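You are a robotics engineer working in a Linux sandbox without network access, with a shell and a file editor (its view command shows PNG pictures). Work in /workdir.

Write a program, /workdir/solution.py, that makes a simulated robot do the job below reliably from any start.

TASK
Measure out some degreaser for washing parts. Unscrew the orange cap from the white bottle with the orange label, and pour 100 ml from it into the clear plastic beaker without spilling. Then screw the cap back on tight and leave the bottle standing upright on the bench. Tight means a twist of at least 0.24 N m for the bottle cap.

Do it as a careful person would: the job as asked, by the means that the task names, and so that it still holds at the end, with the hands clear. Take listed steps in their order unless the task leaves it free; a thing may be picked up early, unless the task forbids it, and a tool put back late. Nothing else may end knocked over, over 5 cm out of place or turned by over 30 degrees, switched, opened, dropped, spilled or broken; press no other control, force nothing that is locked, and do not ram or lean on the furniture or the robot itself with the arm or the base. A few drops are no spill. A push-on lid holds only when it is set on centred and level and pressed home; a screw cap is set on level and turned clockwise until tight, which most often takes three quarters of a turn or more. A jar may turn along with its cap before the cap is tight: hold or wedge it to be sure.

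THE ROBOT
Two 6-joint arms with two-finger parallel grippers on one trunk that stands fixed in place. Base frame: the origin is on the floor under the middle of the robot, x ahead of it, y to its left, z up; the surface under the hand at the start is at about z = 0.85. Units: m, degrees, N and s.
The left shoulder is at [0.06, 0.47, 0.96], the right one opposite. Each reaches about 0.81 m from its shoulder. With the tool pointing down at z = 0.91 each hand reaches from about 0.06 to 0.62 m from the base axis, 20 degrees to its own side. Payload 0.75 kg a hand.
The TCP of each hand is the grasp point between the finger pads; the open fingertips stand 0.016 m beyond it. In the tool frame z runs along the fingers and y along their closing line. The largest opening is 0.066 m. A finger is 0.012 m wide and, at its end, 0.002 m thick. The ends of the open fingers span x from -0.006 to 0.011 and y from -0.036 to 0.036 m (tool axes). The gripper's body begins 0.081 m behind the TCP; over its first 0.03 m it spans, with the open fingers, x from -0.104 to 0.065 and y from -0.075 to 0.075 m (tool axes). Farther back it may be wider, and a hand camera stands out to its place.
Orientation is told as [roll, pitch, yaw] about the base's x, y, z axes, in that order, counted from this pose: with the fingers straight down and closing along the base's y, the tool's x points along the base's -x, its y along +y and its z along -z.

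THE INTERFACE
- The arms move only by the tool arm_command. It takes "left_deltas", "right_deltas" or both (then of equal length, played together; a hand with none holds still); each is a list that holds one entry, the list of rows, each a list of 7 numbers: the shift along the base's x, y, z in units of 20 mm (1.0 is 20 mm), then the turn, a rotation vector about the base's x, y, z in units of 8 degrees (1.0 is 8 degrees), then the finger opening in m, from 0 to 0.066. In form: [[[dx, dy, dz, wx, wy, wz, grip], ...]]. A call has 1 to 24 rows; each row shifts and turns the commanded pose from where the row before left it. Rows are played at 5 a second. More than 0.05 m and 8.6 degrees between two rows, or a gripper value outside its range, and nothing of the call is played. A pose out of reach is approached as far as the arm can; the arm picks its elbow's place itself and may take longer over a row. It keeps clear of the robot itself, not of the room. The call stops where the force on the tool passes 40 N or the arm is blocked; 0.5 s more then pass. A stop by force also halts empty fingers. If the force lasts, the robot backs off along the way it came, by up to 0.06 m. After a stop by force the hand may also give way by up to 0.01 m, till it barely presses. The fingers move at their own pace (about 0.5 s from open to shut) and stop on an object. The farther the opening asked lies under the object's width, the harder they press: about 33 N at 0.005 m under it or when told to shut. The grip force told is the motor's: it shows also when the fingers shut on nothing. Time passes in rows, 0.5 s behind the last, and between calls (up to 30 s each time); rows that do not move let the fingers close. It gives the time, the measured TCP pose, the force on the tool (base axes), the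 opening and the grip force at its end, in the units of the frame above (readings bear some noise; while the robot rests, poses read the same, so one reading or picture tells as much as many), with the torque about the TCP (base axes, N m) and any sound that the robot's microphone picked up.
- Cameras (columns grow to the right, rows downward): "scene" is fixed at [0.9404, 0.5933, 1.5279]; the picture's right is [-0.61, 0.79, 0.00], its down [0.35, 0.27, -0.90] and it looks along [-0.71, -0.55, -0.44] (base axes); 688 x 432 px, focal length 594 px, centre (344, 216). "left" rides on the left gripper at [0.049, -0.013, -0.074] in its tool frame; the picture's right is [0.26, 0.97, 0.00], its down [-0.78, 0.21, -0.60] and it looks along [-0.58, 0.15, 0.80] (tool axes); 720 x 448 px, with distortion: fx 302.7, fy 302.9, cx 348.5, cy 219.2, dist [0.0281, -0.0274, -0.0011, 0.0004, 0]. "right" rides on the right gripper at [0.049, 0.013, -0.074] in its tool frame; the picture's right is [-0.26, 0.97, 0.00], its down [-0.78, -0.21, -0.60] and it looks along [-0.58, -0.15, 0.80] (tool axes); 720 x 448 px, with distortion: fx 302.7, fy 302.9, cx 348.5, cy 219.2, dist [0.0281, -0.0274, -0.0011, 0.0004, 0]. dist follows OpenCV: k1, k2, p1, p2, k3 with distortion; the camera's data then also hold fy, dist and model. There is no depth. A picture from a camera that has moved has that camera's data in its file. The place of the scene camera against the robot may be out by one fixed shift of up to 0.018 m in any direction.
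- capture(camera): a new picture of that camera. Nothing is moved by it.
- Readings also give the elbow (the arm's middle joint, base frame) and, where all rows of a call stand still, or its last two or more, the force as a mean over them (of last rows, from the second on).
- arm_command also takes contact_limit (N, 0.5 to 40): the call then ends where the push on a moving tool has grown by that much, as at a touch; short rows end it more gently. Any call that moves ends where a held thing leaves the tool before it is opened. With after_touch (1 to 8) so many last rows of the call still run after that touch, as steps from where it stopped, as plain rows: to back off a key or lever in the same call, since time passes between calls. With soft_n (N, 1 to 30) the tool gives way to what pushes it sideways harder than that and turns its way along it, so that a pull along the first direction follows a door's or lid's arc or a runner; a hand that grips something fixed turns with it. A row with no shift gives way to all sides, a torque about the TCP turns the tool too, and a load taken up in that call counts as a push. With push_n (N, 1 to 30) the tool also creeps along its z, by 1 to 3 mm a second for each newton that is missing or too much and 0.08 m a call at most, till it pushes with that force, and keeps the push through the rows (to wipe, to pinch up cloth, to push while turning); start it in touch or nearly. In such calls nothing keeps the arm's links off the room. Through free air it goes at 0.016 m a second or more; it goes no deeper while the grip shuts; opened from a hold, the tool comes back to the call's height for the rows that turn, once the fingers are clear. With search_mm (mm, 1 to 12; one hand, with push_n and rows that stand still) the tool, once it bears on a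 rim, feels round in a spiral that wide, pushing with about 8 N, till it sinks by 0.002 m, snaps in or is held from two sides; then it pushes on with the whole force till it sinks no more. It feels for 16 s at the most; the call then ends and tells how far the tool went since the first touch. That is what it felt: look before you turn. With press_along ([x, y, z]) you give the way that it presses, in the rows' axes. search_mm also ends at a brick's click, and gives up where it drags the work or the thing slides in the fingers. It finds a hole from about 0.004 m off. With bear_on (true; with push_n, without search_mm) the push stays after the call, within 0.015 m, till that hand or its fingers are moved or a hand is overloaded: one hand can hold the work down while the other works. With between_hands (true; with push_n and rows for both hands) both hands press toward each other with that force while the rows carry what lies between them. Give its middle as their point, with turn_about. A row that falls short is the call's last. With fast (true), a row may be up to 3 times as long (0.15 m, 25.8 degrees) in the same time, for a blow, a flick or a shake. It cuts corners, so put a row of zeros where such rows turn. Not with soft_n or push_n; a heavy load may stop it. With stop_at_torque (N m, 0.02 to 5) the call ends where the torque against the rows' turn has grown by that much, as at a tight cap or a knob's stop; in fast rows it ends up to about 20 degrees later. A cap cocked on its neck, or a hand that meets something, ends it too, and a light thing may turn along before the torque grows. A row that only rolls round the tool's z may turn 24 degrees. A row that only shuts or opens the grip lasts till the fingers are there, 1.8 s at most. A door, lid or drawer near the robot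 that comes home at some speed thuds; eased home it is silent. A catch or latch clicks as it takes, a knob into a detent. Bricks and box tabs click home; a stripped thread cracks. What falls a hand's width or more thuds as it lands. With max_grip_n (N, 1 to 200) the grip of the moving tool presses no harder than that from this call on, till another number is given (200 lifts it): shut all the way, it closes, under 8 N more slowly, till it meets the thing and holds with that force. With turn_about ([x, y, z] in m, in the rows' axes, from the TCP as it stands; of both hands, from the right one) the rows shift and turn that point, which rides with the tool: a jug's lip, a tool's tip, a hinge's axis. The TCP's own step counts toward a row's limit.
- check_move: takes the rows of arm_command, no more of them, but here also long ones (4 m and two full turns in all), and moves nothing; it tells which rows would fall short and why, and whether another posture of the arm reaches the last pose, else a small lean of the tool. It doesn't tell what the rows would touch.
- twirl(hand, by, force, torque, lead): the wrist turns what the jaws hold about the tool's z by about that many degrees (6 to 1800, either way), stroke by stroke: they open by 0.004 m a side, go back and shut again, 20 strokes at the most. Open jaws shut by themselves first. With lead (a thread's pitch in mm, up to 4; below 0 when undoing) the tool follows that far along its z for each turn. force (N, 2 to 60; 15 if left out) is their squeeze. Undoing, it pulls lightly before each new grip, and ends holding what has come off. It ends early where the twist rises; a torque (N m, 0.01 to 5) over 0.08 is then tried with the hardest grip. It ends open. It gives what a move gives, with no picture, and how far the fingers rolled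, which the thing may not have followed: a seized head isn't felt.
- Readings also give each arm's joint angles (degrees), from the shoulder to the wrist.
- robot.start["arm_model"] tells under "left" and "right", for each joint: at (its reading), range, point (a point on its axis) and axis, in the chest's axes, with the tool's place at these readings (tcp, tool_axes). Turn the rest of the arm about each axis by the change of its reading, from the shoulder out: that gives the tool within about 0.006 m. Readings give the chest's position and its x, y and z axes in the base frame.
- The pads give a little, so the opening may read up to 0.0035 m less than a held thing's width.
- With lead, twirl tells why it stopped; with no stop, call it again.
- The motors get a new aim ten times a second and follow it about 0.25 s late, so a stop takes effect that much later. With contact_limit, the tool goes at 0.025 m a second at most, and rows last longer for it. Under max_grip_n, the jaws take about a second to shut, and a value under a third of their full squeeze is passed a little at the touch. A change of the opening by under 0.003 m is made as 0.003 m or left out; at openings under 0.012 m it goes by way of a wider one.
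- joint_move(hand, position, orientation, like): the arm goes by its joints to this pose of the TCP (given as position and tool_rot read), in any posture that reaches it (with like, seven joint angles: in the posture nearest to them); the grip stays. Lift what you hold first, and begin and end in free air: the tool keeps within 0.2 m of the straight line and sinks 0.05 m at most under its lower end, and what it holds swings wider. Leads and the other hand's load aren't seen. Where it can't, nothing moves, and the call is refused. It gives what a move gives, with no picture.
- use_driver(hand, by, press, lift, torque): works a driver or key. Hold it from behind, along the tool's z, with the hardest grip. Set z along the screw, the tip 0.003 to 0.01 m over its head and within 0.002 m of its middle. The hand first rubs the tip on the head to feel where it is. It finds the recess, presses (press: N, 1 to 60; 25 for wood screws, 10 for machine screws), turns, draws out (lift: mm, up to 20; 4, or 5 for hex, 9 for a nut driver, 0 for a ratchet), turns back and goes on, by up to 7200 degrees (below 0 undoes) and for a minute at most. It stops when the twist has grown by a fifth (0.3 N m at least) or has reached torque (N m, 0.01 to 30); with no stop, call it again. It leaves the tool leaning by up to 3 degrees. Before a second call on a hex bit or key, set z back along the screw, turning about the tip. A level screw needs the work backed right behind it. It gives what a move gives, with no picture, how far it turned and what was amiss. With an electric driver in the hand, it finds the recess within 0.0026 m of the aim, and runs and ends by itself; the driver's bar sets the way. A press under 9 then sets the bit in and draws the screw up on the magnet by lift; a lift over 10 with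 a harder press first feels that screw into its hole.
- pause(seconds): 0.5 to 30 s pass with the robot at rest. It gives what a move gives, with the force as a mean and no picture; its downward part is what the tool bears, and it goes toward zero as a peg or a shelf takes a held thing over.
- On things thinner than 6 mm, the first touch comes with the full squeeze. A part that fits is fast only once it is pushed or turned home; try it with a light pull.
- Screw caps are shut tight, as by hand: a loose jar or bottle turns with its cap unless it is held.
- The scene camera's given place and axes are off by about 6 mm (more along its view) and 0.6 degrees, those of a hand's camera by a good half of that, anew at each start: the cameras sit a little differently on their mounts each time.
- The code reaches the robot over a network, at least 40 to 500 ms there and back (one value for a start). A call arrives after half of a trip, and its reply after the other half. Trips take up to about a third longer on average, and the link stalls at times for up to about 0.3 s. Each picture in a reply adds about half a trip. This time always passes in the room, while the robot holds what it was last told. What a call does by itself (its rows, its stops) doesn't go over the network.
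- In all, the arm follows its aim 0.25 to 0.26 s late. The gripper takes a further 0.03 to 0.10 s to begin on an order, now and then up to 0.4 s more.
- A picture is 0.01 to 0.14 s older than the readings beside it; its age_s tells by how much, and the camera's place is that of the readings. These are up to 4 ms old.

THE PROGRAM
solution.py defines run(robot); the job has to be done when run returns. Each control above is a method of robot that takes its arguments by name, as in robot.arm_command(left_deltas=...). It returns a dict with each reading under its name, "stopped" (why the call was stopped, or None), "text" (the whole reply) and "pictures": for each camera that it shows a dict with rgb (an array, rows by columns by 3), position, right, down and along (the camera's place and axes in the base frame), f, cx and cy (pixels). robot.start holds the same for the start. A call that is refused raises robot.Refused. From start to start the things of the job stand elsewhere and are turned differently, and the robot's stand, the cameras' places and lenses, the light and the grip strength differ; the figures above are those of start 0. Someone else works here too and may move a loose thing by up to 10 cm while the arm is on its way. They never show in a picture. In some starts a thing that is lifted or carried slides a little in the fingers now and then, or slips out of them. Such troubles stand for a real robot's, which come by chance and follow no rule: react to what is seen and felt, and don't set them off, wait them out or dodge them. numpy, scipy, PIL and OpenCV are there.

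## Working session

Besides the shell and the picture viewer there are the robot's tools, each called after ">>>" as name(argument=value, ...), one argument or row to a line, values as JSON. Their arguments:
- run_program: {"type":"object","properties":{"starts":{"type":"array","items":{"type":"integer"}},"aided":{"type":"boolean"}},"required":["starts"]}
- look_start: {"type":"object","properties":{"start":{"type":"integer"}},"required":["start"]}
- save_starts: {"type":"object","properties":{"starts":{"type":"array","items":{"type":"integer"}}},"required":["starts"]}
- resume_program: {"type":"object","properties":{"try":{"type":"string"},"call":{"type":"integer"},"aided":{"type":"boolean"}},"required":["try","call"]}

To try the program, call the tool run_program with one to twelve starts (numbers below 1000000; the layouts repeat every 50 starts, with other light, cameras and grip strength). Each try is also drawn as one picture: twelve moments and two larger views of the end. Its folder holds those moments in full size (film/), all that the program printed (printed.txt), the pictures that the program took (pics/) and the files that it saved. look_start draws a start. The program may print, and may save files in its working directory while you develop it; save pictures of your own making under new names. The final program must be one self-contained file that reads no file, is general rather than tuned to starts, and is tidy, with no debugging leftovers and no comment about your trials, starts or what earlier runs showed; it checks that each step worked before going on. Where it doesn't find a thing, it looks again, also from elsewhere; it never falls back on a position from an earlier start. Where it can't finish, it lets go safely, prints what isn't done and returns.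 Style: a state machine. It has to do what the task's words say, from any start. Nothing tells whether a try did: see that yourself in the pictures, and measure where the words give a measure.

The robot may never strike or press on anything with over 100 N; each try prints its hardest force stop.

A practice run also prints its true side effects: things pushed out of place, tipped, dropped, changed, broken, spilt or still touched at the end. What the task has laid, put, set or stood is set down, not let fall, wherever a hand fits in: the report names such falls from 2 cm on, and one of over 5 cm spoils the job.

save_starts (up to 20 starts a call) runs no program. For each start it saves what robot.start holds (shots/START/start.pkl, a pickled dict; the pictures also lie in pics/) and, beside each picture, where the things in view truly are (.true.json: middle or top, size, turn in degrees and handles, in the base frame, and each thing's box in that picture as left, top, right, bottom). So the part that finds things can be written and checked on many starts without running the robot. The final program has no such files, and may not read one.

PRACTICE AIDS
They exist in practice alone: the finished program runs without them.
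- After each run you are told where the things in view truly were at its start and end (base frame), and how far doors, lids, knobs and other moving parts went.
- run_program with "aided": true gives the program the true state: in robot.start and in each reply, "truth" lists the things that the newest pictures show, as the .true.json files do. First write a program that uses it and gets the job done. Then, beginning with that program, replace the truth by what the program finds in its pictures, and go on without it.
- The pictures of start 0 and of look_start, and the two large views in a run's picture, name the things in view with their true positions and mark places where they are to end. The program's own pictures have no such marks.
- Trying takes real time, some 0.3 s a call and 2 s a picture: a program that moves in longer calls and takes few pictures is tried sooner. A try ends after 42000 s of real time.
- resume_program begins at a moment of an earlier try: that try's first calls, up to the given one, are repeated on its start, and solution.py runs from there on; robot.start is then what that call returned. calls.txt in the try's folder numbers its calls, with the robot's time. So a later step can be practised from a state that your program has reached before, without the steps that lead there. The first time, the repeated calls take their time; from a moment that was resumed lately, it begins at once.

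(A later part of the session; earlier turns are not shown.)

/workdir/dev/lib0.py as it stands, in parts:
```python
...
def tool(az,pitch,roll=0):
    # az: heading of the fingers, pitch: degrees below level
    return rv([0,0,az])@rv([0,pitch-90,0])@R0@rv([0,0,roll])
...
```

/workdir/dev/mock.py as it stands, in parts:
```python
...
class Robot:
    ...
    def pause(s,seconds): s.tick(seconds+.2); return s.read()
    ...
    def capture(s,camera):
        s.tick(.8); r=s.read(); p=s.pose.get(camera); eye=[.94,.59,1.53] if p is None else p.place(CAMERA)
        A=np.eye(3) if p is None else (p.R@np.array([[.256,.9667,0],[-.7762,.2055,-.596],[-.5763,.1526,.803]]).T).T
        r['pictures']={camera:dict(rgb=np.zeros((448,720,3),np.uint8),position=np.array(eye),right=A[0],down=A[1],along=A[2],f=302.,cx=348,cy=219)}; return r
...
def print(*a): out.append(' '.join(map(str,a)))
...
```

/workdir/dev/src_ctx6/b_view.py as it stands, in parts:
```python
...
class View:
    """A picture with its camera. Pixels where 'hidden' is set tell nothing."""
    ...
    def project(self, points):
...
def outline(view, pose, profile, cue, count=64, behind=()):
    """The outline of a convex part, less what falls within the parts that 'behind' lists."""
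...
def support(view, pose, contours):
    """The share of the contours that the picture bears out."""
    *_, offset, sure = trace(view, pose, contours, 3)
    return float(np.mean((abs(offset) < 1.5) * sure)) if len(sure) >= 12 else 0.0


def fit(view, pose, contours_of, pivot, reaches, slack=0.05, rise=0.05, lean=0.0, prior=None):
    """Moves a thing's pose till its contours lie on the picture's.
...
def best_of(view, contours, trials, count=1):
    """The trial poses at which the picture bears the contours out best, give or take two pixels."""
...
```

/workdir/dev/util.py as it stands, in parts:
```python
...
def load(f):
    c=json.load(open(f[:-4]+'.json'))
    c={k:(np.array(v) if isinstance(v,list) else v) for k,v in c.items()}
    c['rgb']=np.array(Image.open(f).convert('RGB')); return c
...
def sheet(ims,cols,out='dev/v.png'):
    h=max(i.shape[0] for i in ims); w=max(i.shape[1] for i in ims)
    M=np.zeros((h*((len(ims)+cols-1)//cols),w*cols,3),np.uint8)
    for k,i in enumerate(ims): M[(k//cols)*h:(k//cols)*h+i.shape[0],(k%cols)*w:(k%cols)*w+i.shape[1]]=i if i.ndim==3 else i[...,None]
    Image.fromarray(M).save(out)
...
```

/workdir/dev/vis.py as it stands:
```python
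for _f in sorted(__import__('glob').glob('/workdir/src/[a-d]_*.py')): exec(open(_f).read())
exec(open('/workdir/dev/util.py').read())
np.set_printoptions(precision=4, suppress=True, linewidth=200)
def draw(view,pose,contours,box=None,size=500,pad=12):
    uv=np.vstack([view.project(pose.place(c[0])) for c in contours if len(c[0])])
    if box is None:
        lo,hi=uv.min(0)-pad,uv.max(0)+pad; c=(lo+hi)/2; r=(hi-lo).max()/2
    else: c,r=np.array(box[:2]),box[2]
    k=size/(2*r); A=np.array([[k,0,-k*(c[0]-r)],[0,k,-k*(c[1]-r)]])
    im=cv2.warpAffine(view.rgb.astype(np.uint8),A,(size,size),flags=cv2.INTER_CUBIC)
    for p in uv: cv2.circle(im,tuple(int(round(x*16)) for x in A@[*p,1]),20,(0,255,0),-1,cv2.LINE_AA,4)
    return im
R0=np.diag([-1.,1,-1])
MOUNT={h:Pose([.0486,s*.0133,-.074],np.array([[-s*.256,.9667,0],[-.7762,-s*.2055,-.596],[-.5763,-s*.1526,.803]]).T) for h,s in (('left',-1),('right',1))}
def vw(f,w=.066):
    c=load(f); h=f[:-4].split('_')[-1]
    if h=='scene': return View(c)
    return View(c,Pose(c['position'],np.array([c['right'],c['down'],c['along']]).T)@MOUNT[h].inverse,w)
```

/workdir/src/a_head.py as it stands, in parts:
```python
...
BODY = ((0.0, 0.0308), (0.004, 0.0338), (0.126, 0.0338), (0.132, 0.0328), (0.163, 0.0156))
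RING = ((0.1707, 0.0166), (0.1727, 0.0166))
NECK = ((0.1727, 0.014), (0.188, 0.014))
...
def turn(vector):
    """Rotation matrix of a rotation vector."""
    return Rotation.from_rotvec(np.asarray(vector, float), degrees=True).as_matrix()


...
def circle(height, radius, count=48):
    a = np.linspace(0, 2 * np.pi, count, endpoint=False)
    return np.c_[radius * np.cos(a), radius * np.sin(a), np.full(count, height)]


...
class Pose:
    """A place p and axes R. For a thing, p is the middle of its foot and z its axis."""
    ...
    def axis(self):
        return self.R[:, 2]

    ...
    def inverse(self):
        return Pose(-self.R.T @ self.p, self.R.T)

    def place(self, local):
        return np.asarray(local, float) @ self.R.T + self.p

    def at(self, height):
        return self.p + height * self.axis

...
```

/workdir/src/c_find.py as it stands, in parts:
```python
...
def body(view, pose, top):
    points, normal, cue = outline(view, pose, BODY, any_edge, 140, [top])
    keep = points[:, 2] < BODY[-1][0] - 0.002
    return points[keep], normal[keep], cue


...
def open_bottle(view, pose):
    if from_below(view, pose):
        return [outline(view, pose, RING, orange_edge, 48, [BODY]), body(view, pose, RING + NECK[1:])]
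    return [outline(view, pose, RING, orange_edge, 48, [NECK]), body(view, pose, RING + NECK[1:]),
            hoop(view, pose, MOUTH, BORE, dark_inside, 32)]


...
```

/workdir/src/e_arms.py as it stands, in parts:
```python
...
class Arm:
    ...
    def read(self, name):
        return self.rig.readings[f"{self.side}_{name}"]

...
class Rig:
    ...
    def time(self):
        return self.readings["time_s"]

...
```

View /workdir/dev/v.png

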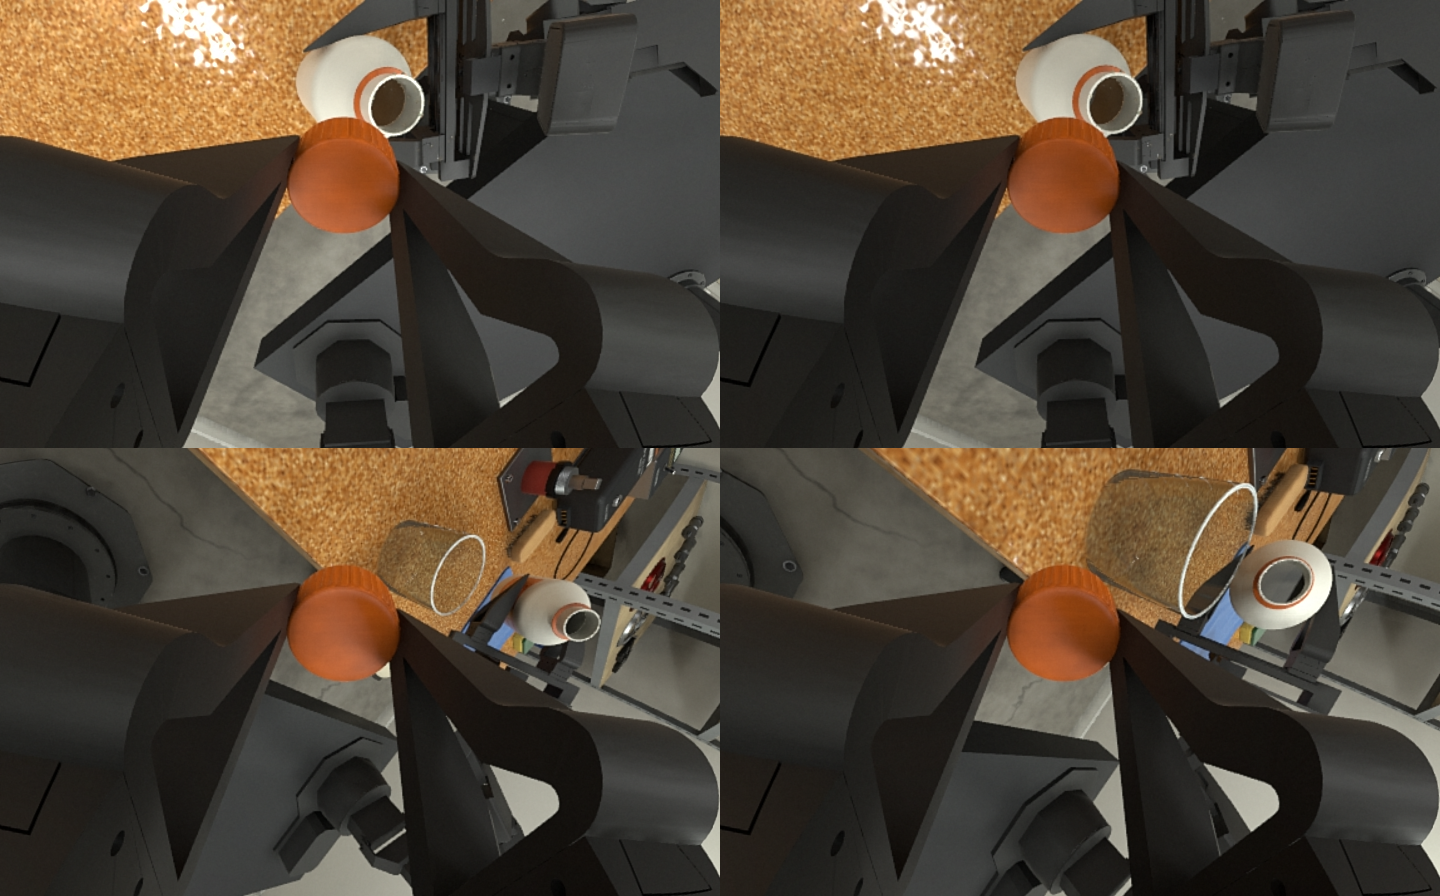

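```bash
cd /workdir && cat > solution.py <<'E'
def run(robot):
    robot.pause(seconds=0.5)
    r=robot.capture(camera='right')
    r2=robot.capture(camera='scene')
    print({k:r[k] for k in ('right_position','right_tool_rot','right_gripper_width')})
    print([(t['name'],t['centre'],t['tilt']) for t in r2['truth'] if t['name'] in('degreaser bottle','bottle cap')])
E
for s in 6 23 24 25 26 27 1 14; do echo "-- $s"; grep -E "note_standing|== .*(take_aim|put_back|offer|carry)" runs/044_start$s/log.txt | cut -c1-250 | sed -E 's/b=.*(w=[0-9.]+).*(tle=[^ ]+ [^ ]+ [^ ]+).*/\1 \2/' | head -12; done; ls runs/043_start2
```

```text
-- 6
[32 t=53.7] note_standing held=118.1 w=0.0628 tle=[0.462, 0.001, 0.944]/0/153
[45 t=77.4] note_standing held=118.1 w=0.0627 tle=[0.347, 0.138, 0.945]/3/-179
== 80 t=142.4 carry
== 94 t=169.6 take_aim
== 129 t=227.4 put_back
[141 t=257.4] note_standing held=117.8 w=0.0624 tle=[0.349, 0.135, 0.945]/2/-180
== 142 t=257.4 carry
== 155 t=285.9 take_aim
== 190 t=342.7 put_back
[214 t=392.9] note_standing held=117.8 w=0.0623 tle=[0.35, 0.133, 0.945]/2/-180
== 215 t=392.9 offer
-- 23
[26 t=39.9] note_standing held=88.5 w=0.0632 tle=[0.415, 0.073, 0.944]/0/164
[38 t=57.5] note_standing held=89.9 w=0.0624 tle=[0.383, 0.121, 0.945]/2/170
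== 73 t=110.8 carry
== 85 t=131.9 take_aim
== 155 t=231.1 put_back
[177 t=271.1] note_standing held=91.2 w=0.0618 tle=[0.383, 0.12, 0.945]/3/170
== 178 t=271.1 offer
-- 24
[36 t=41.2] note_standing held=88.8 w=0.0634 tle=[0.414, 0.135, 0.944]/0/171
[55 t=61.0] note_standing held=89.5 w=0.0634 tle=[0.383, 0.144, 0.945]/3/-180
== 101 t=114.8 carry
== 114 t=132.5 take_aim
== 195 t=212.6 put_back
[219 t=246.2] note_standing held=91.5 w=0.0631 tle=[0.383, 0.144, 0.945]/2/-177
== 220 t=246.2 offer
== 263 t=302.6 offer
-- 25
[53 t=55.7] note_standing held=87.7 w=0.063 tle=[0.456, 0.132, 0.944]/0/-92
[72 t=75.1] note_standing held=88.6 w=0.063 tle=[0.395, 0.163, 0.945]/3/-86
== 117 t=124.0 carry
== 130 t=143.3 take_aim
== 230 t=238.3 put_back
[254 t=274.1] note_standing held=87.9 w=0.063 tle=[0.394, 0.164, 0.945]/2/-86
== 255 t=274.1 offer
-- 26
[39 t=44.7] note_standing held=86.9 w=0.0629 tle=[0.443, 0.092, 0.944]/0/-5
[51 t=57.6] note_standing held=88.4 w=0.0629 tle=[0.395, 0.16, 0.945]/2/1
== 92 t=103.9 carry
== 105 t=124.4 take_aim
== 112 t=141.2 take_aim
== 224 t=266.2 put_back
[247 t=302.1] note_standing held=97.1 w=0.0612 tle=[0.39, 0.156, 0.944]/0/0
== 248 t=302.1 offer
-- 27
[32 t=41.7] note_standing held=87.1 w=0.0621 tle=[0.443, 0.165, 0.944]/0/-84
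[53 t=65.4] note_standing held=86.2 w=0.0621 tle=[0.375, 0.152, 0.944]/1/-77
== 85 t=105.8 carry
== 97 t=122.4 take_aim
== 103 t=134.3 take_aim
== 162 t=195.1 put_back
[176 t=218.5] note_standing held=94.9 w=0.0603 tle=[0.367, 0.147, 0.947]/10/-76
== 177 t=218.5 carry
== 189 t=237.1 take_aim
== 265 t=324.7 put_back
[288 t=360.5] note_standing held=97.6 w=0.0602 tle=[0.366, 0.149, 0.947]/12/-77
== 289 t=360.5 offer
-- 1
[41 t=55.5] note_standing held=88.5 w=0.0632 tle=[0.439, 0.112, 0.944]/0/-83
[60 t=82.2] note_standing held=81.3 w=0.0632 tle=[0.348, 0.154, 0.945]/3/-55
== 99 t=145.7 carry
[125 t=180.5] note_standing held=87.7 w=0.0632 tle=[0.35, 0.157, 0.944]/0/-53
== 126 t=180.5 carry
== 139 t=203.6 take_aim
== 226 t=318.8 put_back
[250 t=360.2] note_standing held=88.4 w=0.063 tle=[0.35, 0.157, 0.944]/1/-53
== 251 t=360.2 offer
-- 14
[42 t=60.8] note_standing held=87.7 w=0.0627 tle=[0.461, 0.126, 0.944]/0/-108
[64 t=89.4] note_standing held=88.2 w=0.0627 tle=[0.386, 0.143, 0.945]/2/-102
== 104 t=144.8 carry
== 118 t=166.4 take_aim
== 205 t=283.4 put_back
[230 t=324.3] note_standing held=87.0 w=0.0624 tle=[0.388, 0.145, 0.944]/0/-102
== 233 t=325.9 offer
calls.txt
film
film.png
log.txt
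pics
printed.txt
solution.py
state_0.txt
state_112.txt
state_13.txt
state_158.txt
state_176.txt
state_186.txt
state_198.txt
state_199.txt
state_2.txt
state_206.txt
state_219.txt
state_236.txt
state_255.txt
state_260.txt
state_271.txt
state_272.txt
state_273.txt
state_28.txt
state_32.txt
state_45.txt
state_46.txt
state_50.txt
state_82.txt
state_94.txt
tint_113.npy
tint_115.npy
tint_117.npy
tint_119.npy
tint_121.npy
tint_123.npy
tint_125.npy
tint_127.npy
tint_129.npy
tint_131.npy
tint_133.npy
tint_135.npy
tint_137.npy
tint_139.npy
tint_141.npy
tint_143.npy
tint_145.npy
tint_147.npy
tint_149.npy
tint_151.npy
tint_153.npy
tint_155.npy
tint_157.npy
tint_160.npy
tint_164.npy
tint_168.npy
tint_172.npy
tint_176.npy
```

>>> resume_program(
  try="044_start28",
  call=64,
  aided=true,
)

```text
start 28: the program crashed; ended at 76 s after 3 calls; force stops 0; side effects: degreaser is still touched; picture: runs/045_start28/film.png
truly, at the start (base frame, m): degreaser bottle middle [0.495, 0.157, 0.944], turned -81.0 degrees; wash beaker middle [0.419, -0.214, 0.895], turned 112.0 degrees; microfibre cloth middle [0.48, -0.562, 0.853], its own corners [[0.37, -0.467, 0.854], [0.385, -0.669, 0.853], [0.589, -0.657, 0.855], [0.576, -0.452, 0.856]], 100% lying open; nail brush middle [0.62, -0.42, 0.867], turned -5.0 degrees; handlebar display middle [0.483, 0.9, 0.865], turned -90.0 degrees
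truly, at the end (base frame, m): degreaser bottle middle [0.395, 0.166, 0.945], turned -74.0 degrees; wash beaker middle [0.419, -0.214, 0.895], turned 112.0 degrees; bottle cap middle [0.392, 0.161, 1.035], turned -74.0 degrees; yellow harness brake connector middle [0.649, 0.189, 0.865], turned -60.0 degrees; blue-ringed harness throttle connector middle [0.659, 0.203, 0.868], turned -80.0 degrees; wiring harness middle [0.645, 0.239, 0.857], turned 163.0 degrees; yellow-ringed harness brake connector middle [0.657, 0.228, 0.864], turned -121.0 degrees; green harness display connector middle [0.67, 0.201, 0.876], turned -59.0 degrees; harness branch middle [0.679, 0.249, 0.869]; harness branch middle [0.682, 0.244, 0.865]; harness branch middle [0.683, 0.247, 0.858]; harness cable middle [0.69, 0.219, 0.859]; harness main connector middle [0.694, 0.188, 0.856], turned 56.0 degrees; harness branch middle [0.689, 0.24, 0.859]; right brake handle middle [0.713, 0.106, 0.862], turned to -0.0 degrees (shut 0.0, open 22.0); brake lever lead middle [0.749, 0.058, 0.855]
truly, parts that move: right brake handle turns from 0 (shut) to 22 (open) degrees: -0 at the start, -0 to -0 on the way, -0 at the end; left brake handle turns from 0 (shut) to 22 (open) degrees: -0 at the start, -0 to -0 on the way, -0 at the end
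Traceback (most recent call last):
  File "solution.py", line 5, in run
    print({k:r[k] for k in ('right_position','right_tool_rot','right_gripper_width')})
             ~^^^
KeyError: 'right_position'
```

```bash
cd /workdir && cat > solution.py <<'E'
def run(robot):
    r=robot.pause(seconds=0.5)
    robot.capture(camera='right')
    r2=robot.capture(camera='scene')
    print({k:r[k] for k in ('right_position','right_tool_rot','right_gripper_width')})
    print([(t['name'],t['centre'],t['tilt']) for t in r2['truth'] if t['name'] in('degreaser bottle','bottle cap')])
E
ls runs/045_start28/pics; grep -nE "take_aim|sight_spout|gauge|SETBACK|!!|haul" runs/044_start6/log.txt | cut -c1-220 | head -40
```

```text
078_scene.json
078_scene.png
080_right.json
080_right.png
081_scene.json
081_scene.png
19:[39 t=68.8] haul right p=[0.3461 0.139  0.9864] aim-p=[ 1.  4. 19.] w=0.0627 q=[68.6, 37.4, 0.0, 87.1, 22.3, -35.2, -23.5]
37:[90 t=159.6] haul right p=[0.3386 0.1281 1.1195] aim-p=[ -3. -10.  43.] w=0.0625 q=[68.7, 23.4, 0.0, 81.2, 52.3, -15.6, -56.2]
38:[94 t=169.6] haul right p=[ 0.3515 -0.2365  1.1145] aim-p=[-0.  4.  7.] w=0.0625 q=[65.4, -17.8, 0.0, 137.4, 72.8, -61.7, -56.3]
40:== 94 t=169.6 take_aim
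41:[103 t=185.1] sight_spout True sup=[0.94 0.86 0.88] pic=20
42:[107 t=191.7] sight_spout True sup=[0.94 0.87 0.94] pic=21
43:[111 t=199.0] take_aim way=9 rim=[ 0.3604 -0.1993  0.9478] dry=[-0.65 -0.59 -0.59 -0.66 -0.69 -0.65 -0.67 -0.66 -0.65 -0.66 -0.64 -0.6  -0.32 -0.61] tle=[0.375, -0.321, 1.005]/52/146 cap=[0.27, -0.114, 0.987]/40/-123 
45:[112 t=199.0] sight_spout False sup=[0.96 0.87] pic=23
46:[112 t=199.0] gauge tilt 58.0/57.8 V=0.0 sup=[0.96 0.87] cap=[0.3 0.8 1.8] edge=0.0006 off=[1. 2. 1.] rim=[ 0.3604 -0.1993  0.9478] w=0.0625
47:[114 t=202.5] gauge tilt 61.8/60.5 V=0.0 sup=[0.99 0.79 0.93] cap=[0.3 0.6 1.7] edge=0.0005 off=[1. 2. 4.] rim=[ 0.3617 -0.1983  0.9471] w=0.0625
48:[116 t=205.3] gauge tilt 65.0/64.0 V=0.0 sup=[0.99 0.75 0.78] cap=[0.1 0.5 1.9] edge=0.0012 off=[ 1. -3.  2.] rim=[ 0.3612 -0.1972  0.9446] w=0.0625
49:[118 t=208.2] gauge tilt 67.9/66.9 V=0.0 sup=[0.99 0.77 0.84] cap=[-0.   0.5  1.8] edge=0.0008 off=[-1. -0.  1.] rim=[ 0.3617 -0.1979  0.9427] w=0.0625
50:[120 t=210.7] gauge tilt 70.4/67.8 V=0.0 sup=[0.98 0.75 0.66] cap=[0.1 0.5 1.8] edge=0.0009 off=[-2.  3.  8.] rim=[ 0.3628 -0.1992  0.941 ] w=0.0625
51:[122 t=213.4] gauge tilt 72.6/68.0 V=0.0 sup=[0.97 0.76 0.66] cap=[-0.   0.5  1.9] edge=0.0027 off=[-2.  4. 10.] rim=[ 0.364  -0.1992  0.9408] w=0.0623
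52:  [123] !! arm_command ['stops so far: 1, the hardest at 40 N', 'stopped in row 2 (right hand): the force on the tool passed its limit at 40 N (the readings are from after the stop); the commanded pose is now the meas
53:[123 t=216.5] SETBACK the right arm was stopped while pouring left p=[ 0.2601 -0.1132  1.0016] aim-p=[-3. -0.  9.] w=0.0324 q=[76.0, 29.0, 0.0, 68.9, -21.6, 45.8, -68.2] right p=[ 0.3808 -0.303   0.9755] aim-p=[0. 0. 
59:[132 t=233.9] haul right p=[ 0.3661 -0.2107  1.0927] aim-p=[-0.  1.  3.] w=0.0625 q=[64.9, -9.2, 0.0, 134.6, 69.1, -63.6, -49.1]
60:[135 t=246.5] haul right p=[0.3504 0.1429 1.0555] aim-p=[-1. -8. 39.] w=0.0624 q=[68.3, 31.5, 0.0, 82.3, 31.5, -24.4, -34.8]
61:[137 t=251.6] haul right p=[0.3478 0.138  0.9775] aim-p=[-0. -0. 10.] w=0.0624 q=[68.4, 38.3, 0.0, 87.3, 22.4, -35.7, -23.8]
69:[151 t=276.1] haul right p=[0.3423 0.1274 1.1261] aim-p=[ -6. -13.  35.] w=0.0624 q=[68.5, 23.2, 0.0, 80.4, 54.3, -15.4, -58.5]
70:[155 t=285.9] haul right p=[ 0.3585 -0.2347  1.1169] aim-p=[-0.  1. -2.] w=0.0624 q=[60.8, -20.3, 0.0, 139.1, 65.9, -53.1, -53.3]
71:== 155 t=285.9 take_aim
72:[165 t=303.5] sight_spout True sup=[0.97 0.86 0.88] pic=33
73:[168 t=309.1] sight_spout True sup=[0.97 0.76 0.88] pic=34
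74:[172 t=316.5] take_aim way=14 rim=[ 0.369  -0.2223  0.9315] dry=[-0.66 -0.62 -0.63 -0.67 -0.69 -0.68 -0.68 -0.68 -0.65 -0.66 -0.65 -0.61 -0.22 -0.59] tle=[0.388, -0.318, 1.005]/52/152 cap=[0.274, -0.112, 0.986]/40/-12
76:[173 t=316.5] sight_spout False sup=[0.96 0.87] pic=36
77:[173 t=316.5] gauge tilt 58.0/58.2 V=0.0 sup=[0.96 0.87] cap=[0.1 1.  2.2] edge=0.0010 off=[0. 1. 1.] rim=[ 0.369  -0.2223  0.9315] w=0.0624
78:[175 t=320.1] gauge tilt 61.8/61.4 V=0.0 sup=[0.98 0.7  0.76] cap=[0.5 0.5 2.1] edge=0.0007 off=[-0.  2.  3.] rim=[ 0.3705 -0.2227  0.9321] w=0.0624
79:[177 t=322.8] gauge tilt 65.0/64.7 V=0.0 sup=[0.99 0.8  0.78] cap=[0.4 0.4 2.1] edge=0.0009 off=[ 1. -2.  0.] rim=[ 0.37   -0.2227  0.9318] w=0.0624
80:[179 t=325.6] gauge tilt 67.9/67.3 V=0.0 sup=[0.96 0.84 0.81] cap=[0.5 0.4 2.1] edge=0.0011 off=[ 1. -0.  1.] rim=[ 0.3699 -0.2229  0.9308] w=0.0624
81:[181 t=328.4] gauge tilt 70.4/68.6 V=0.0 sup=[0.97 0.83 1.  ] cap=[0.4 0.4 2.1] edge=0.0006 off=[-0.  0.  9.] rim=[ 0.3713 -0.2233  0.9301] w=0.0623
82:[183 t=331.3] gauge tilt 72.6/68.7 V=0.0 sup=[0.98 0.84 0.97] cap=[0.3 0.6 1.8] edge=0.0015 off=[-2.  0. 12.] rim=[ 0.3725 -0.2223  0.9302] w=0.0621
83:[185 t=334.1] gauge tilt 74.5/74.1 V=0.0 sup=[0.89 0.93 0.81] cap=[0.3 0.6 1.8] edge=0.0050 off=[ -1.  -5. -20.] rim=[ 0.3716 -0.2173  0.9305] w=0.0624
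84:[187 t=336.9] gauge tilt 76.2/77.0 V=193.5 sup=[0.97 0.91 0.84] cap=[0.2 0.4 2. ] edge=0.0082 off=[ -1.  -5. -12.] rim=[ 0.3711 -0.2148  0.9293] w=0.0624
86:[190 t=342.7] gauge tilt 71.2/72.3 V=194.4 sup=[0.95 0.84 0.81] cap=[0.3 0.4 2. ] edge=0.0083 off=[ -0.  -6. -16.] rim=[ 0.3718 -0.2146  0.9299] w=0.0624
90:[199 t=361.8] haul right p=[ 0.3754 -0.2243  1.1074] aim-p=[-1. -1.  2.] w=0.0623 q=[58.5, -15.4, 0.0, 137.5, 61.2, -53.3, -47.1]
91:[203 t=375.1] haul right p=[0.3476 0.1428 1.0852] aim-p=[ 1. -9. 32.] w=0.0623 q=[68.5, 29.1, 0.0, 80.4, 36.9, -21.2, -40.2]
92:[205 t=379.8] haul right p=[0.3485 0.1382 1.008 ] aim-p=[ 2. -3. 12.] w=0.0623 q=[68.4, 35.2, 0.0, 86.4, 24.8, -32.3, -27.0]
104:  [241] !! arm_command ['stops so far: 1, the hardest at 40 N', 'stopped in row 23 (left hand): the torque grew by the amount asked; the commanded pose is now the measured one']
```

>>> resume_program(
  try="044_start28",
  call=105,
  aided=true,
)

```text
start 28: the program ran to its end; ended at 135 s after 3 calls; force stops 0; side effects: degreaser is still touched; degreaser/cap is still touched; picture: runs/046_start28/film.png
truly, at the start (base frame, m): degreaser bottle middle [0.495, 0.157, 0.944], turned -81.0 degrees; wash beaker middle [0.419, -0.214, 0.895], turned 112.0 degrees; microfibre cloth middle [0.48, -0.562, 0.853], its own corners [[0.37, -0.467, 0.854], [0.385, -0.669, 0.853], [0.589, -0.657, 0.855], [0.576, -0.452, 0.856]], 100% lying open; nail brush middle [0.62, -0.42, 0.867], turned -5.0 degrees; handlebar display middle [0.483, 0.9, 0.865], turned -90.0 degrees
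truly, at the end (base frame, m): degreaser bottle middle [0.423, -0.189, 1.093], turned -112.0 degrees; wash beaker middle [0.419, -0.214, 0.895], turned 112.0 degrees; bottle cap middle [0.424, 0.426, 1.142], turned -145.0 degrees; lock ring middle [0.65, -0.33, 0.9], turned -90.0 degrees; nail brush middle [0.62, -0.42, 0.867], turned -5.0 degrees; wiring harness middle [0.645, 0.239, 0.857], turned 163.0 degrees; yellow-ringed harness brake connector middle [0.657, 0.228, 0.864], turned -121.0 degrees; left brake handle middle [0.733, -0.012, 0.862], turned to -0.0 degrees (shut 0.0, open 22.0); harness branch middle [0.679, 0.249, 0.869]; harness branch middle [0.682, 0.244, 0.865]; blue-ringed harness throttle connector middle [0.659, 0.203, 0.868], turned -80.0 degrees; harness branch middle [0.683, 0.247, 0.858]; green harness display connector middle [0.67, 0.201, 0.876], turned -59.0 degrees; yellow harness brake connector middle [0.649, 0.189, 0.865], turned -60.0 degrees; harness branch middle [0.689, 0.24, 0.859]; microfibre cloth middle [0.48, -0.562, 0.853], its own corners [[0.37, -0.467, 0.854], [0.385, -0.669, 0.853], [0.589, -0.657, 0.855], [0.576, -0.452, 0.856]], 100% lying open
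truly, parts that move: right brake handle turns from 0 (shut) to 22 (open) degrees: -0 at the start, -0 to -0 on the way, -0 at the end; left brake handle turns from 0 (shut) to 22 (open) degrees: -0 at the start, -0 to -0 on the way, -0 at the end
{'right_position': [0.4157, -0.1804, 1.1014], 'right_tool_rot': [101.0, -89.8, -86.6], 'right_gripper_width': 0.0615}
[('degreaser bottle', [0.423, -0.189, 1.093], 8), ('bottle cap', [0.424, 0.426, 1.142], 10)]
```

>>> resume_program(
  try="044_start6",
  call=94,
  aided=true,
)

```text
start 6: the program ran to its end; ended at 173 s after 3 calls; force stops 0; side effects: degreaser is still touched; degreaser/cap is still touched; picture: runs/047_start6/film.png
truly, at the start (base frame, m): degreaser bottle middle [0.463, 0.0, 0.944], turned 153.0 degrees; wash beaker middle [0.361, -0.236, 0.895], turned -129.0 degrees; bottle cap middle [0.463, 0.0, 1.033], turned 153.0 degrees; lock ring middle [0.55, -0.33, 0.9], turned -90.0 degrees; yellow harness brake connector middle [0.549, 0.189, 0.865], turned -60.0 degrees; blue-ringed harness throttle connector middle [0.559, 0.203, 0.868], turned -80.0 degrees; green harness display connector middle [0.57, 0.201, 0.876], turned -59.0 degrees; yellow-ringed harness brake connector middle [0.557, 0.228, 0.864], turned -121.0 degrees; wiring harness middle [0.545, 0.239, 0.857], turned 163.0 degrees; nail brush middle [0.52, -0.42, 0.867], turned -5.0 degrees; harness branch middle [0.579, 0.249, 0.869]; harness branch middle [0.582, 0.244, 0.865]; harness main connector middle [0.594, 0.188, 0.856], turned 56.0 degrees; right brake handle middle [0.613, 0.106, 0.862], turned to -0.0 degrees (shut 0.0, open 22.0); harness cable middle [0.59, 0.219, 0.859]; harness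 branch middle [0.583, 0.247, 0.858]
truly, at the end (base frame, m): degreaser bottle middle [0.348, -0.241, 1.089], turned 132.0 degrees; wash beaker middle [0.361, -0.236, 0.895], turned -129.0 degrees; bottle cap middle [0.425, 0.43, 1.139], turned 127.0 degrees; nail brush middle [0.52, -0.42, 0.867], turned -5.0 degrees; harness branch middle [0.579, 0.249, 0.869]; wiring harness middle [0.545, 0.239, 0.857], turned 163.0 degrees; yellow-ringed harness brake connector middle [0.557, 0.228, 0.864], turned -121.0 degrees; harness branch middle [0.582, 0.244, 0.865]; harness branch middle [0.583, 0.247, 0.858]; green harness display connector middle [0.57, 0.201, 0.876], turned -59.0 degrees; blue-ringed harness throttle connector middle [0.559, 0.203, 0.868], turned -80.0 degrees; yellow harness brake connector middle [0.549, 0.189, 0.865], turned -60.0 degrees; harness cable middle [0.59, 0.219, 0.859]; chainring middle [0.697, 0.39, 0.86], turned 95.0 degrees; microfibre cloth middle [0.38, -0.562, 0.853], its own corners [[0.27, -0.467, 0.854], [0.285, -0.669, 0.853], [0.489, -0.657, 0.855], [0.476, -0.452, 0.856]], 100% lying open; left brake handle middle [0.633, -0.012, 0.862], turned to -0.0 degrees (shut 0.0, open 22.0)
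truly, parts that move: right brake handle turns from 0 (shut) to 22 (open) degrees: -0 at the start, -0 to -0 on the way, -0 at the end; left brake handle turns from 0 (shut) to 22 (open) degrees: -0 at the start, -0 to -0 on the way, -0 at the end; left barrel adjuster turns from 0 (shut) to 1800 (open) degrees: 0 at the start, 0 to 0 on the way, 0 at the end
{'right_position': [0.3516, -0.236, 1.1139], 'right_tool_rot': [-32.8, -89.6, 41.0], 'right_gripper_width': 0.0625}
[('degreaser bottle', [0.348, -0.241, 1.089], 6), ('bottle cap', [0.425, 0.43, 1.139], 7)]
```

>>> resume_program(
  try="044_start27",
  call=176,
  aided=true,
)

```text
start 27: the program ran to its end; ended at 220 s after 3 calls; force stops 0; side effects: degreaser is still touched; degreaser/cap is still touched; picture: runs/048_start27/film.png
truly, at the start (base frame, m): degreaser bottle middle [0.441, 0.167, 0.944], turned -84.0 degrees; wash beaker middle [0.452, -0.043, 0.895], turned -174.0 degrees; bottle cap middle [0.441, 0.167, 1.033], turned -84.0 degrees; microfibre cloth middle [0.43, -0.512, 0.853], its own corners [[0.32, -0.417, 0.854], [0.335, -0.619, 0.853], [0.539, -0.607, 0.855], [0.526, -0.402, 0.856]], 100% lying open; nail brush middle [0.57, -0.37, 0.867], turned -5.0 degrees; yellow harness brake connector middle [0.599, 0.239, 0.865], turned -60.0 degrees; blue-ringed harness throttle connector middle [0.609, 0.253, 0.868], turned -80.0 degrees; green harness display connector middle [0.62, 0.251, 0.876], turned -59.0 degrees; yellow-ringed harness brake connector middle [0.607, 0.278, 0.864], turned -121.0 degrees; wiring harness middle [0.595, 0.289, 0.857], turned 163.0 degrees; sponge middle [0.53, -0.68, 0.866]; lock ring middle [0.6, -0.28, 0.9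], turned -90.0 degrees; harness branch middle [0.629, 0.299, 0.869]; harness branch middle [0.632, 0.294, 0.865]
truly, at the end (base frame, m): degreaser bottle middle [0.367, 0.147, 0.947], turned -76.0 degrees; wash beaker middle [0.452, -0.043, 0.895], turned -174.0 degrees; bottle cap middle [0.426, 0.429, 1.139], turned -142.0 degrees; yellow harness brake connector middle [0.599, 0.239, 0.865], turned -60.0 degrees; blue-ringed harness throttle connector middle [0.609, 0.253, 0.868], turned -80.0 degrees; green harness display connector middle [0.62, 0.251, 0.876], turned -59.0 degrees; yellow-ringed harness brake connector middle [0.607, 0.278, 0.864], turned -121.0 degrees; wiring harness middle [0.595, 0.289, 0.857], turned 163.0 degrees; harness main connector middle [0.644, 0.238, 0.856], turned 56.0 degrees; right brake handle middle [0.663, 0.156, 0.862], turned to -0.0 degrees (shut 0.0, open 22.0); harness cable middle [0.64, 0.269, 0.859]; harness branch middle [0.629, 0.299, 0.869]; harness branch middle [0.632, 0.294, 0.865]; harness branch middle [0.633, 0.297, 0.858]; harness branch middle [0.639, 0.29, 0.859]; brake lever lead middle [0.699, 0.108, 0.855]
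truly, parts that move: left brake handle turns from 0 (shut) to 22 (open) degrees: -0 at the start, -0 to -0 on the way, -0 at the end; right brake handle turns from 0 (shut) to 22 (open) degrees: -0 at the start, -0 to -0 on the way, -0 at the end; left barrel adjuster turns from 0 (shut) to 1800 (open) degrees: 0 at the start, 0 to 0 on the way, 0 at the end
{'right_position': [0.3538, 0.1716, 0.9492], 'right_tool_rot': [-143.9, -88.0, -158.4], 'right_gripper_width': 0.0603}
[('degreaser bottle', [0.367, 0.147, 0.947], 10), ('bottle cap', [0.426, 0.429, 1.139], 8)]
```

```bash
cd /workdir && cat > dev/t29.py <<'E'
exec(open('dev/vis.py').read())
np=np
S=[('045_start28','044_start28/state_64.txt',.0629),('046_start28','044_start28/state_105.txt',.0615),('047_start6','044_start6/state_94.txt',.0625),('048_start27','044_start27/state_176.txt',.0603)]
def held_view(run,state,w):
    f=sorted(glob.glob(f'runs/{run}/pics/*_right.png'))[0]
    st=eval(open('runs/'+state).read()); v=vw(f,w); c=load(f)
    return View({**c,'position':c['position']+v.tool.R@st['right']['camera_error']},v.tool,w),st
if __name__=='__main__':
    ims=[]
    for s in S:
        v,st=held_view(*s); held=st['job']['held']; p=v.tool@held
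        print(held.p, st['right']['camera_error'],st['right']['camera_known'])
        im=v.rgb.astype(np.uint8).copy(); im[v.hidden>0]=(im[v.hidden>0]*.6+[0,0,70]).astype(np.uint8)
        for c in open_bottle(v,p):
            for uv in v.project(p.place(c[0])): cv2.circle(im,tuple(np.round(uv).astype(int)),2,(0,255,0),-1)
        ims.append(im)
    sheet(ims,2)
E
ls runs/04[5-8]*/pics; python dev/t29.py
```

```text
runs/045_start28/pics:
078_scene.json
078_scene.png
080_right.json
080_right.png
081_scene.json
081_scene.png

runs/046_start28/pics:
131_right.json
131_right.png
132_scene.json
132_scene.png

runs/047_start6/pics:
121_right.json
121_right.png
122_scene.json
122_scene.png

runs/048_start27/pics:
209_right.json
209_right.png
210_scene.json
210_scene.png
[0.0887 0.     0.    ] [0.0001 0.004  0.0023] 0.8307122444467885
[0.0887 0.     0.    ] [0.0001 0.004  0.0023] 0.8307122444467885
[0.0881 0.     0.    ] [ 0.0032  0.0038 -0.0007] 0.832251421042851
[0.0949 0.     0.    ] [ 0.001  -0.0016 -0.0011] 0.721859118768147
```

View /workdir/dev/v.png

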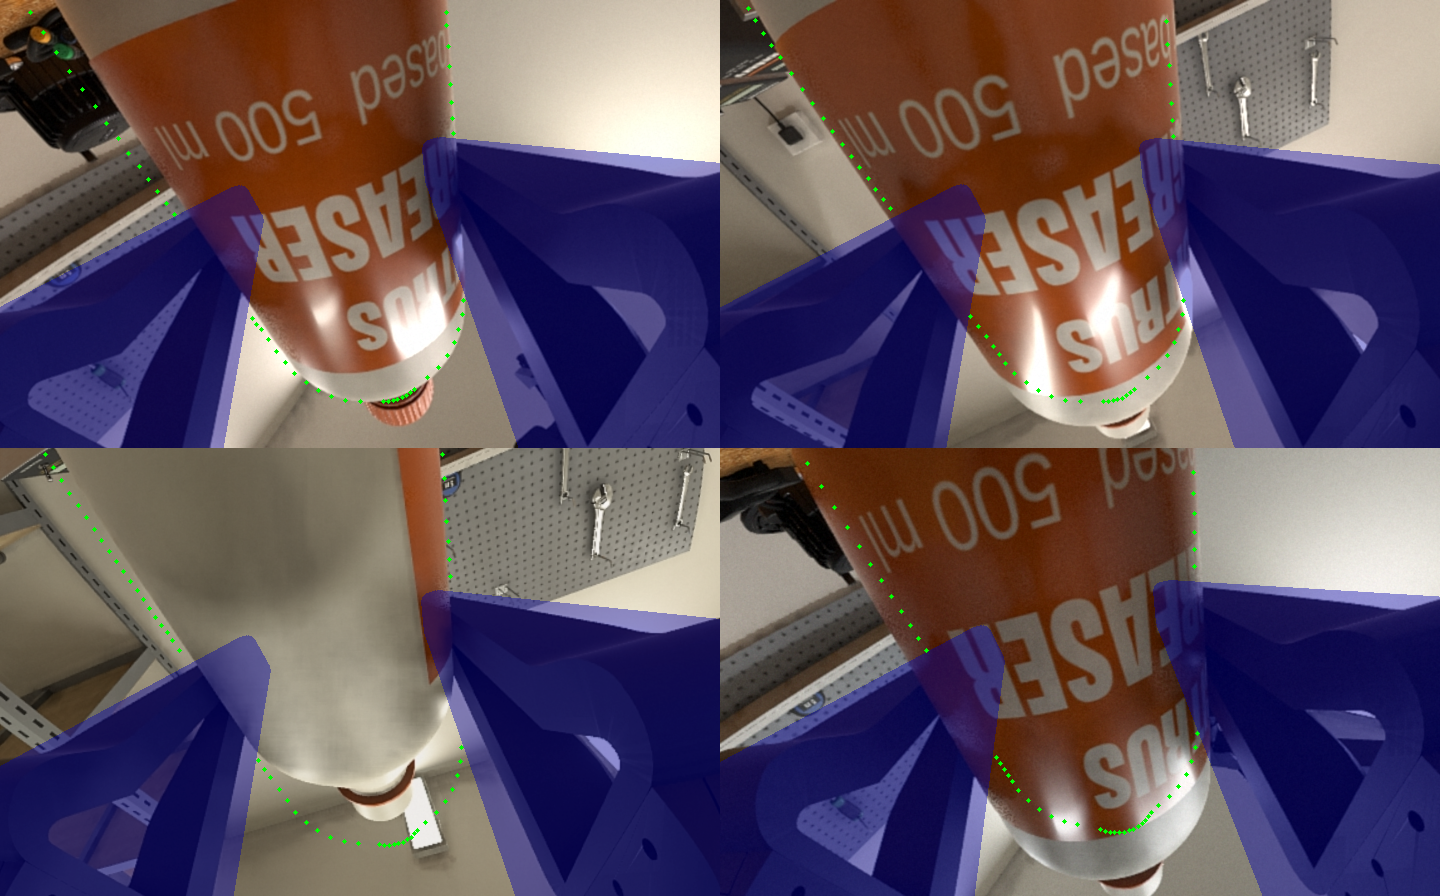

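```bash
cd /workdir && cat > dev/t30.py <<'E'
import time
__name__='x'
exec(open('dev/t29.py').read())
def grip_at(height,depth=0.0,lean=0.0):
    axes=turn([0,lean-90,0]); return Pose([0,0,depth]-height*axes[:,2],axes)
def held_bottle(view,pose):
    return [outline(view,pose,RING,orange_edge,64,[BODY]),body(view,pose,RING+NECK[1:])]
def in_grip(view):
    best=[]
    for lean in np.arange(-16,17,4):
        for depth in np.arange(-0.020,0.0121,0.004):
            trials=[view.tool@grip_at(h,depth+d,lean+l) for h in np.arange(0.07,0.135,0.003) for d in(-.001,.001) for l in(-1,1)]
            c=held_bottle(view,view.tool@grip_at(0.1,depth,lean))[1:]
            p=best_of(view,c,trials)[0]; best.append(p)
    sc=[support(view,p,held_bottle(view,p)[1:]) for p in best]
    out=[]
    for k in np.argsort(sc)[::-1][:6]:
        p=fit(view,best[k],lambda p:held_bottle(view,p),0.1,(12,8,5,3,2),0.004,0.006,3,best[k])
        out.append(([support(view,p,[c]) for c in held_bottle(view,p)],p))
    return out
def par(h):
    t=-h.p@h.axis; return f'h={t*1000:.1f} at={np.round(h.at(t)*1000,1)} lean={np.degrees(h.axis[2]):.1f} side={np.degrees(h.axis[1]):.1f}'
ims=[]
for s in S:
    v,st=held_view(*s); t=time.time(); out=in_grip(v); print(s[0],time.time()-t)
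    for sup,p in out: print('  ',np.round(sup,2),par(v.tool.inverse@p))
    p=max(out,key=lambda o:sum(o[0]))[1]
    im=v.rgb.astype(np.uint8).copy()
    for c in held_bottle(v,p):
        for uv in v.project(p.place(c[0])): cv2.circle(im,tuple(np.round(uv).astype(int)),2,(0,255,0),-1)
    ims.append(im)
sheet(ims,2)
E
python dev/t30.py
```

```text
045_start28 1.9892899990081787
   [0.01 0.67] h=101.6 at=[-0.5  1.3  3.5] lean=-7.4 side=-1.2
   [0.54 0.5 ] h=104.7 at=[ 0.  -0.3  1.5] lean=3.6 side=-0.3
   [0.   0.42] h=96.6 at=[ 0.1 -0.8  1.3] lean=5.3 side=-0.5
   [0.87 0.27] h=89.7 at=[ 0.2  0.5 -2.5] lean=-5.2 side=1.6
   [0.02 0.63] h=100.7 at=[-0.1  0.4  2.3] lean=-1.2 side=-0.6
   [0.07 0.42] h=101.0 at=[-1.1  0.9  5.2] lean=-11.6 side=-0.1
046_start28 1.5300590991973877
   [0.03 0.82] h=104.5 at=[ 0.3  0.9 -4.6] lean=-4.0 side=-0.2
   [0.01 0.44] h=106.4 at=[-0.1  0.6 -6.4] lean=1.1 side=1.4
   [0.31 0.42] h=101.4 at=[ 0.2  0.3 -1.1] lean=-12.5 side=0.9
   [0.   0.63] h=92.8 at=[ -1.6   0.7 -11.5] lean=7.8 side=0.6
   [0.   0.44] h=104.8 at=[-0.3  0.4 -5.9] lean=2.7 side=1.4
   [0.  0.6] h=91.0 at=[ -2.1   0.4 -12.1] lean=9.7 side=0.7
047_start6 1.591613531112671
   [1.   0.78] h=117.3 at=[-0.1 -0.2  1.9] lean=-0.6 side=-0.3
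   [0.   0.57] h=104.4 at=[-0.2 -1.6 -1.8] lean=5.4 side=0.2
   [0.01 0.57] h=96.7 at=[-0.1 -0.2  1.7] lean=-0.7 side=-0.3
   [0.   0.52] h=104.4 at=[ 0.2 -1.   1.8] lean=9.4 side=0.7
   [1.   0.68] h=115.7 at=[-0.  -0.3  2.2] lean=0.0 side=-0.5
   [0.   0.59] h=106.8 at=[ 0.1 -0.6  1.2] lean=8.3 side=1.4
048_start27 1.9693324565887451
   [0.   0.48] h=96.1 at=[ -2.4  -0.7 -16.8] lean=8.0 side=-0.2
   [0.   0.31] h=87.9 at=[ -4.9  -0.4 -18.4] lean=14.7 side=0.1
   [0.03 0.65] h=89.5 at=[ 1.2  0.  -5.4] lean=-12.3 side=-1.4
   [0.45 0.3 ] h=94.4 at=[-0.4 -1.4  1.3] lean=-17.4 side=0.5
   [0.97 0.76] h=91.2 at=[ 1.1 -0.9 -8.7] lean=-7.6 side=0.2
   [0.04 0.8 ] h=107.5 at=[ 1.3 -0.7 -9. ] lean=-8.1 side=0.7
```

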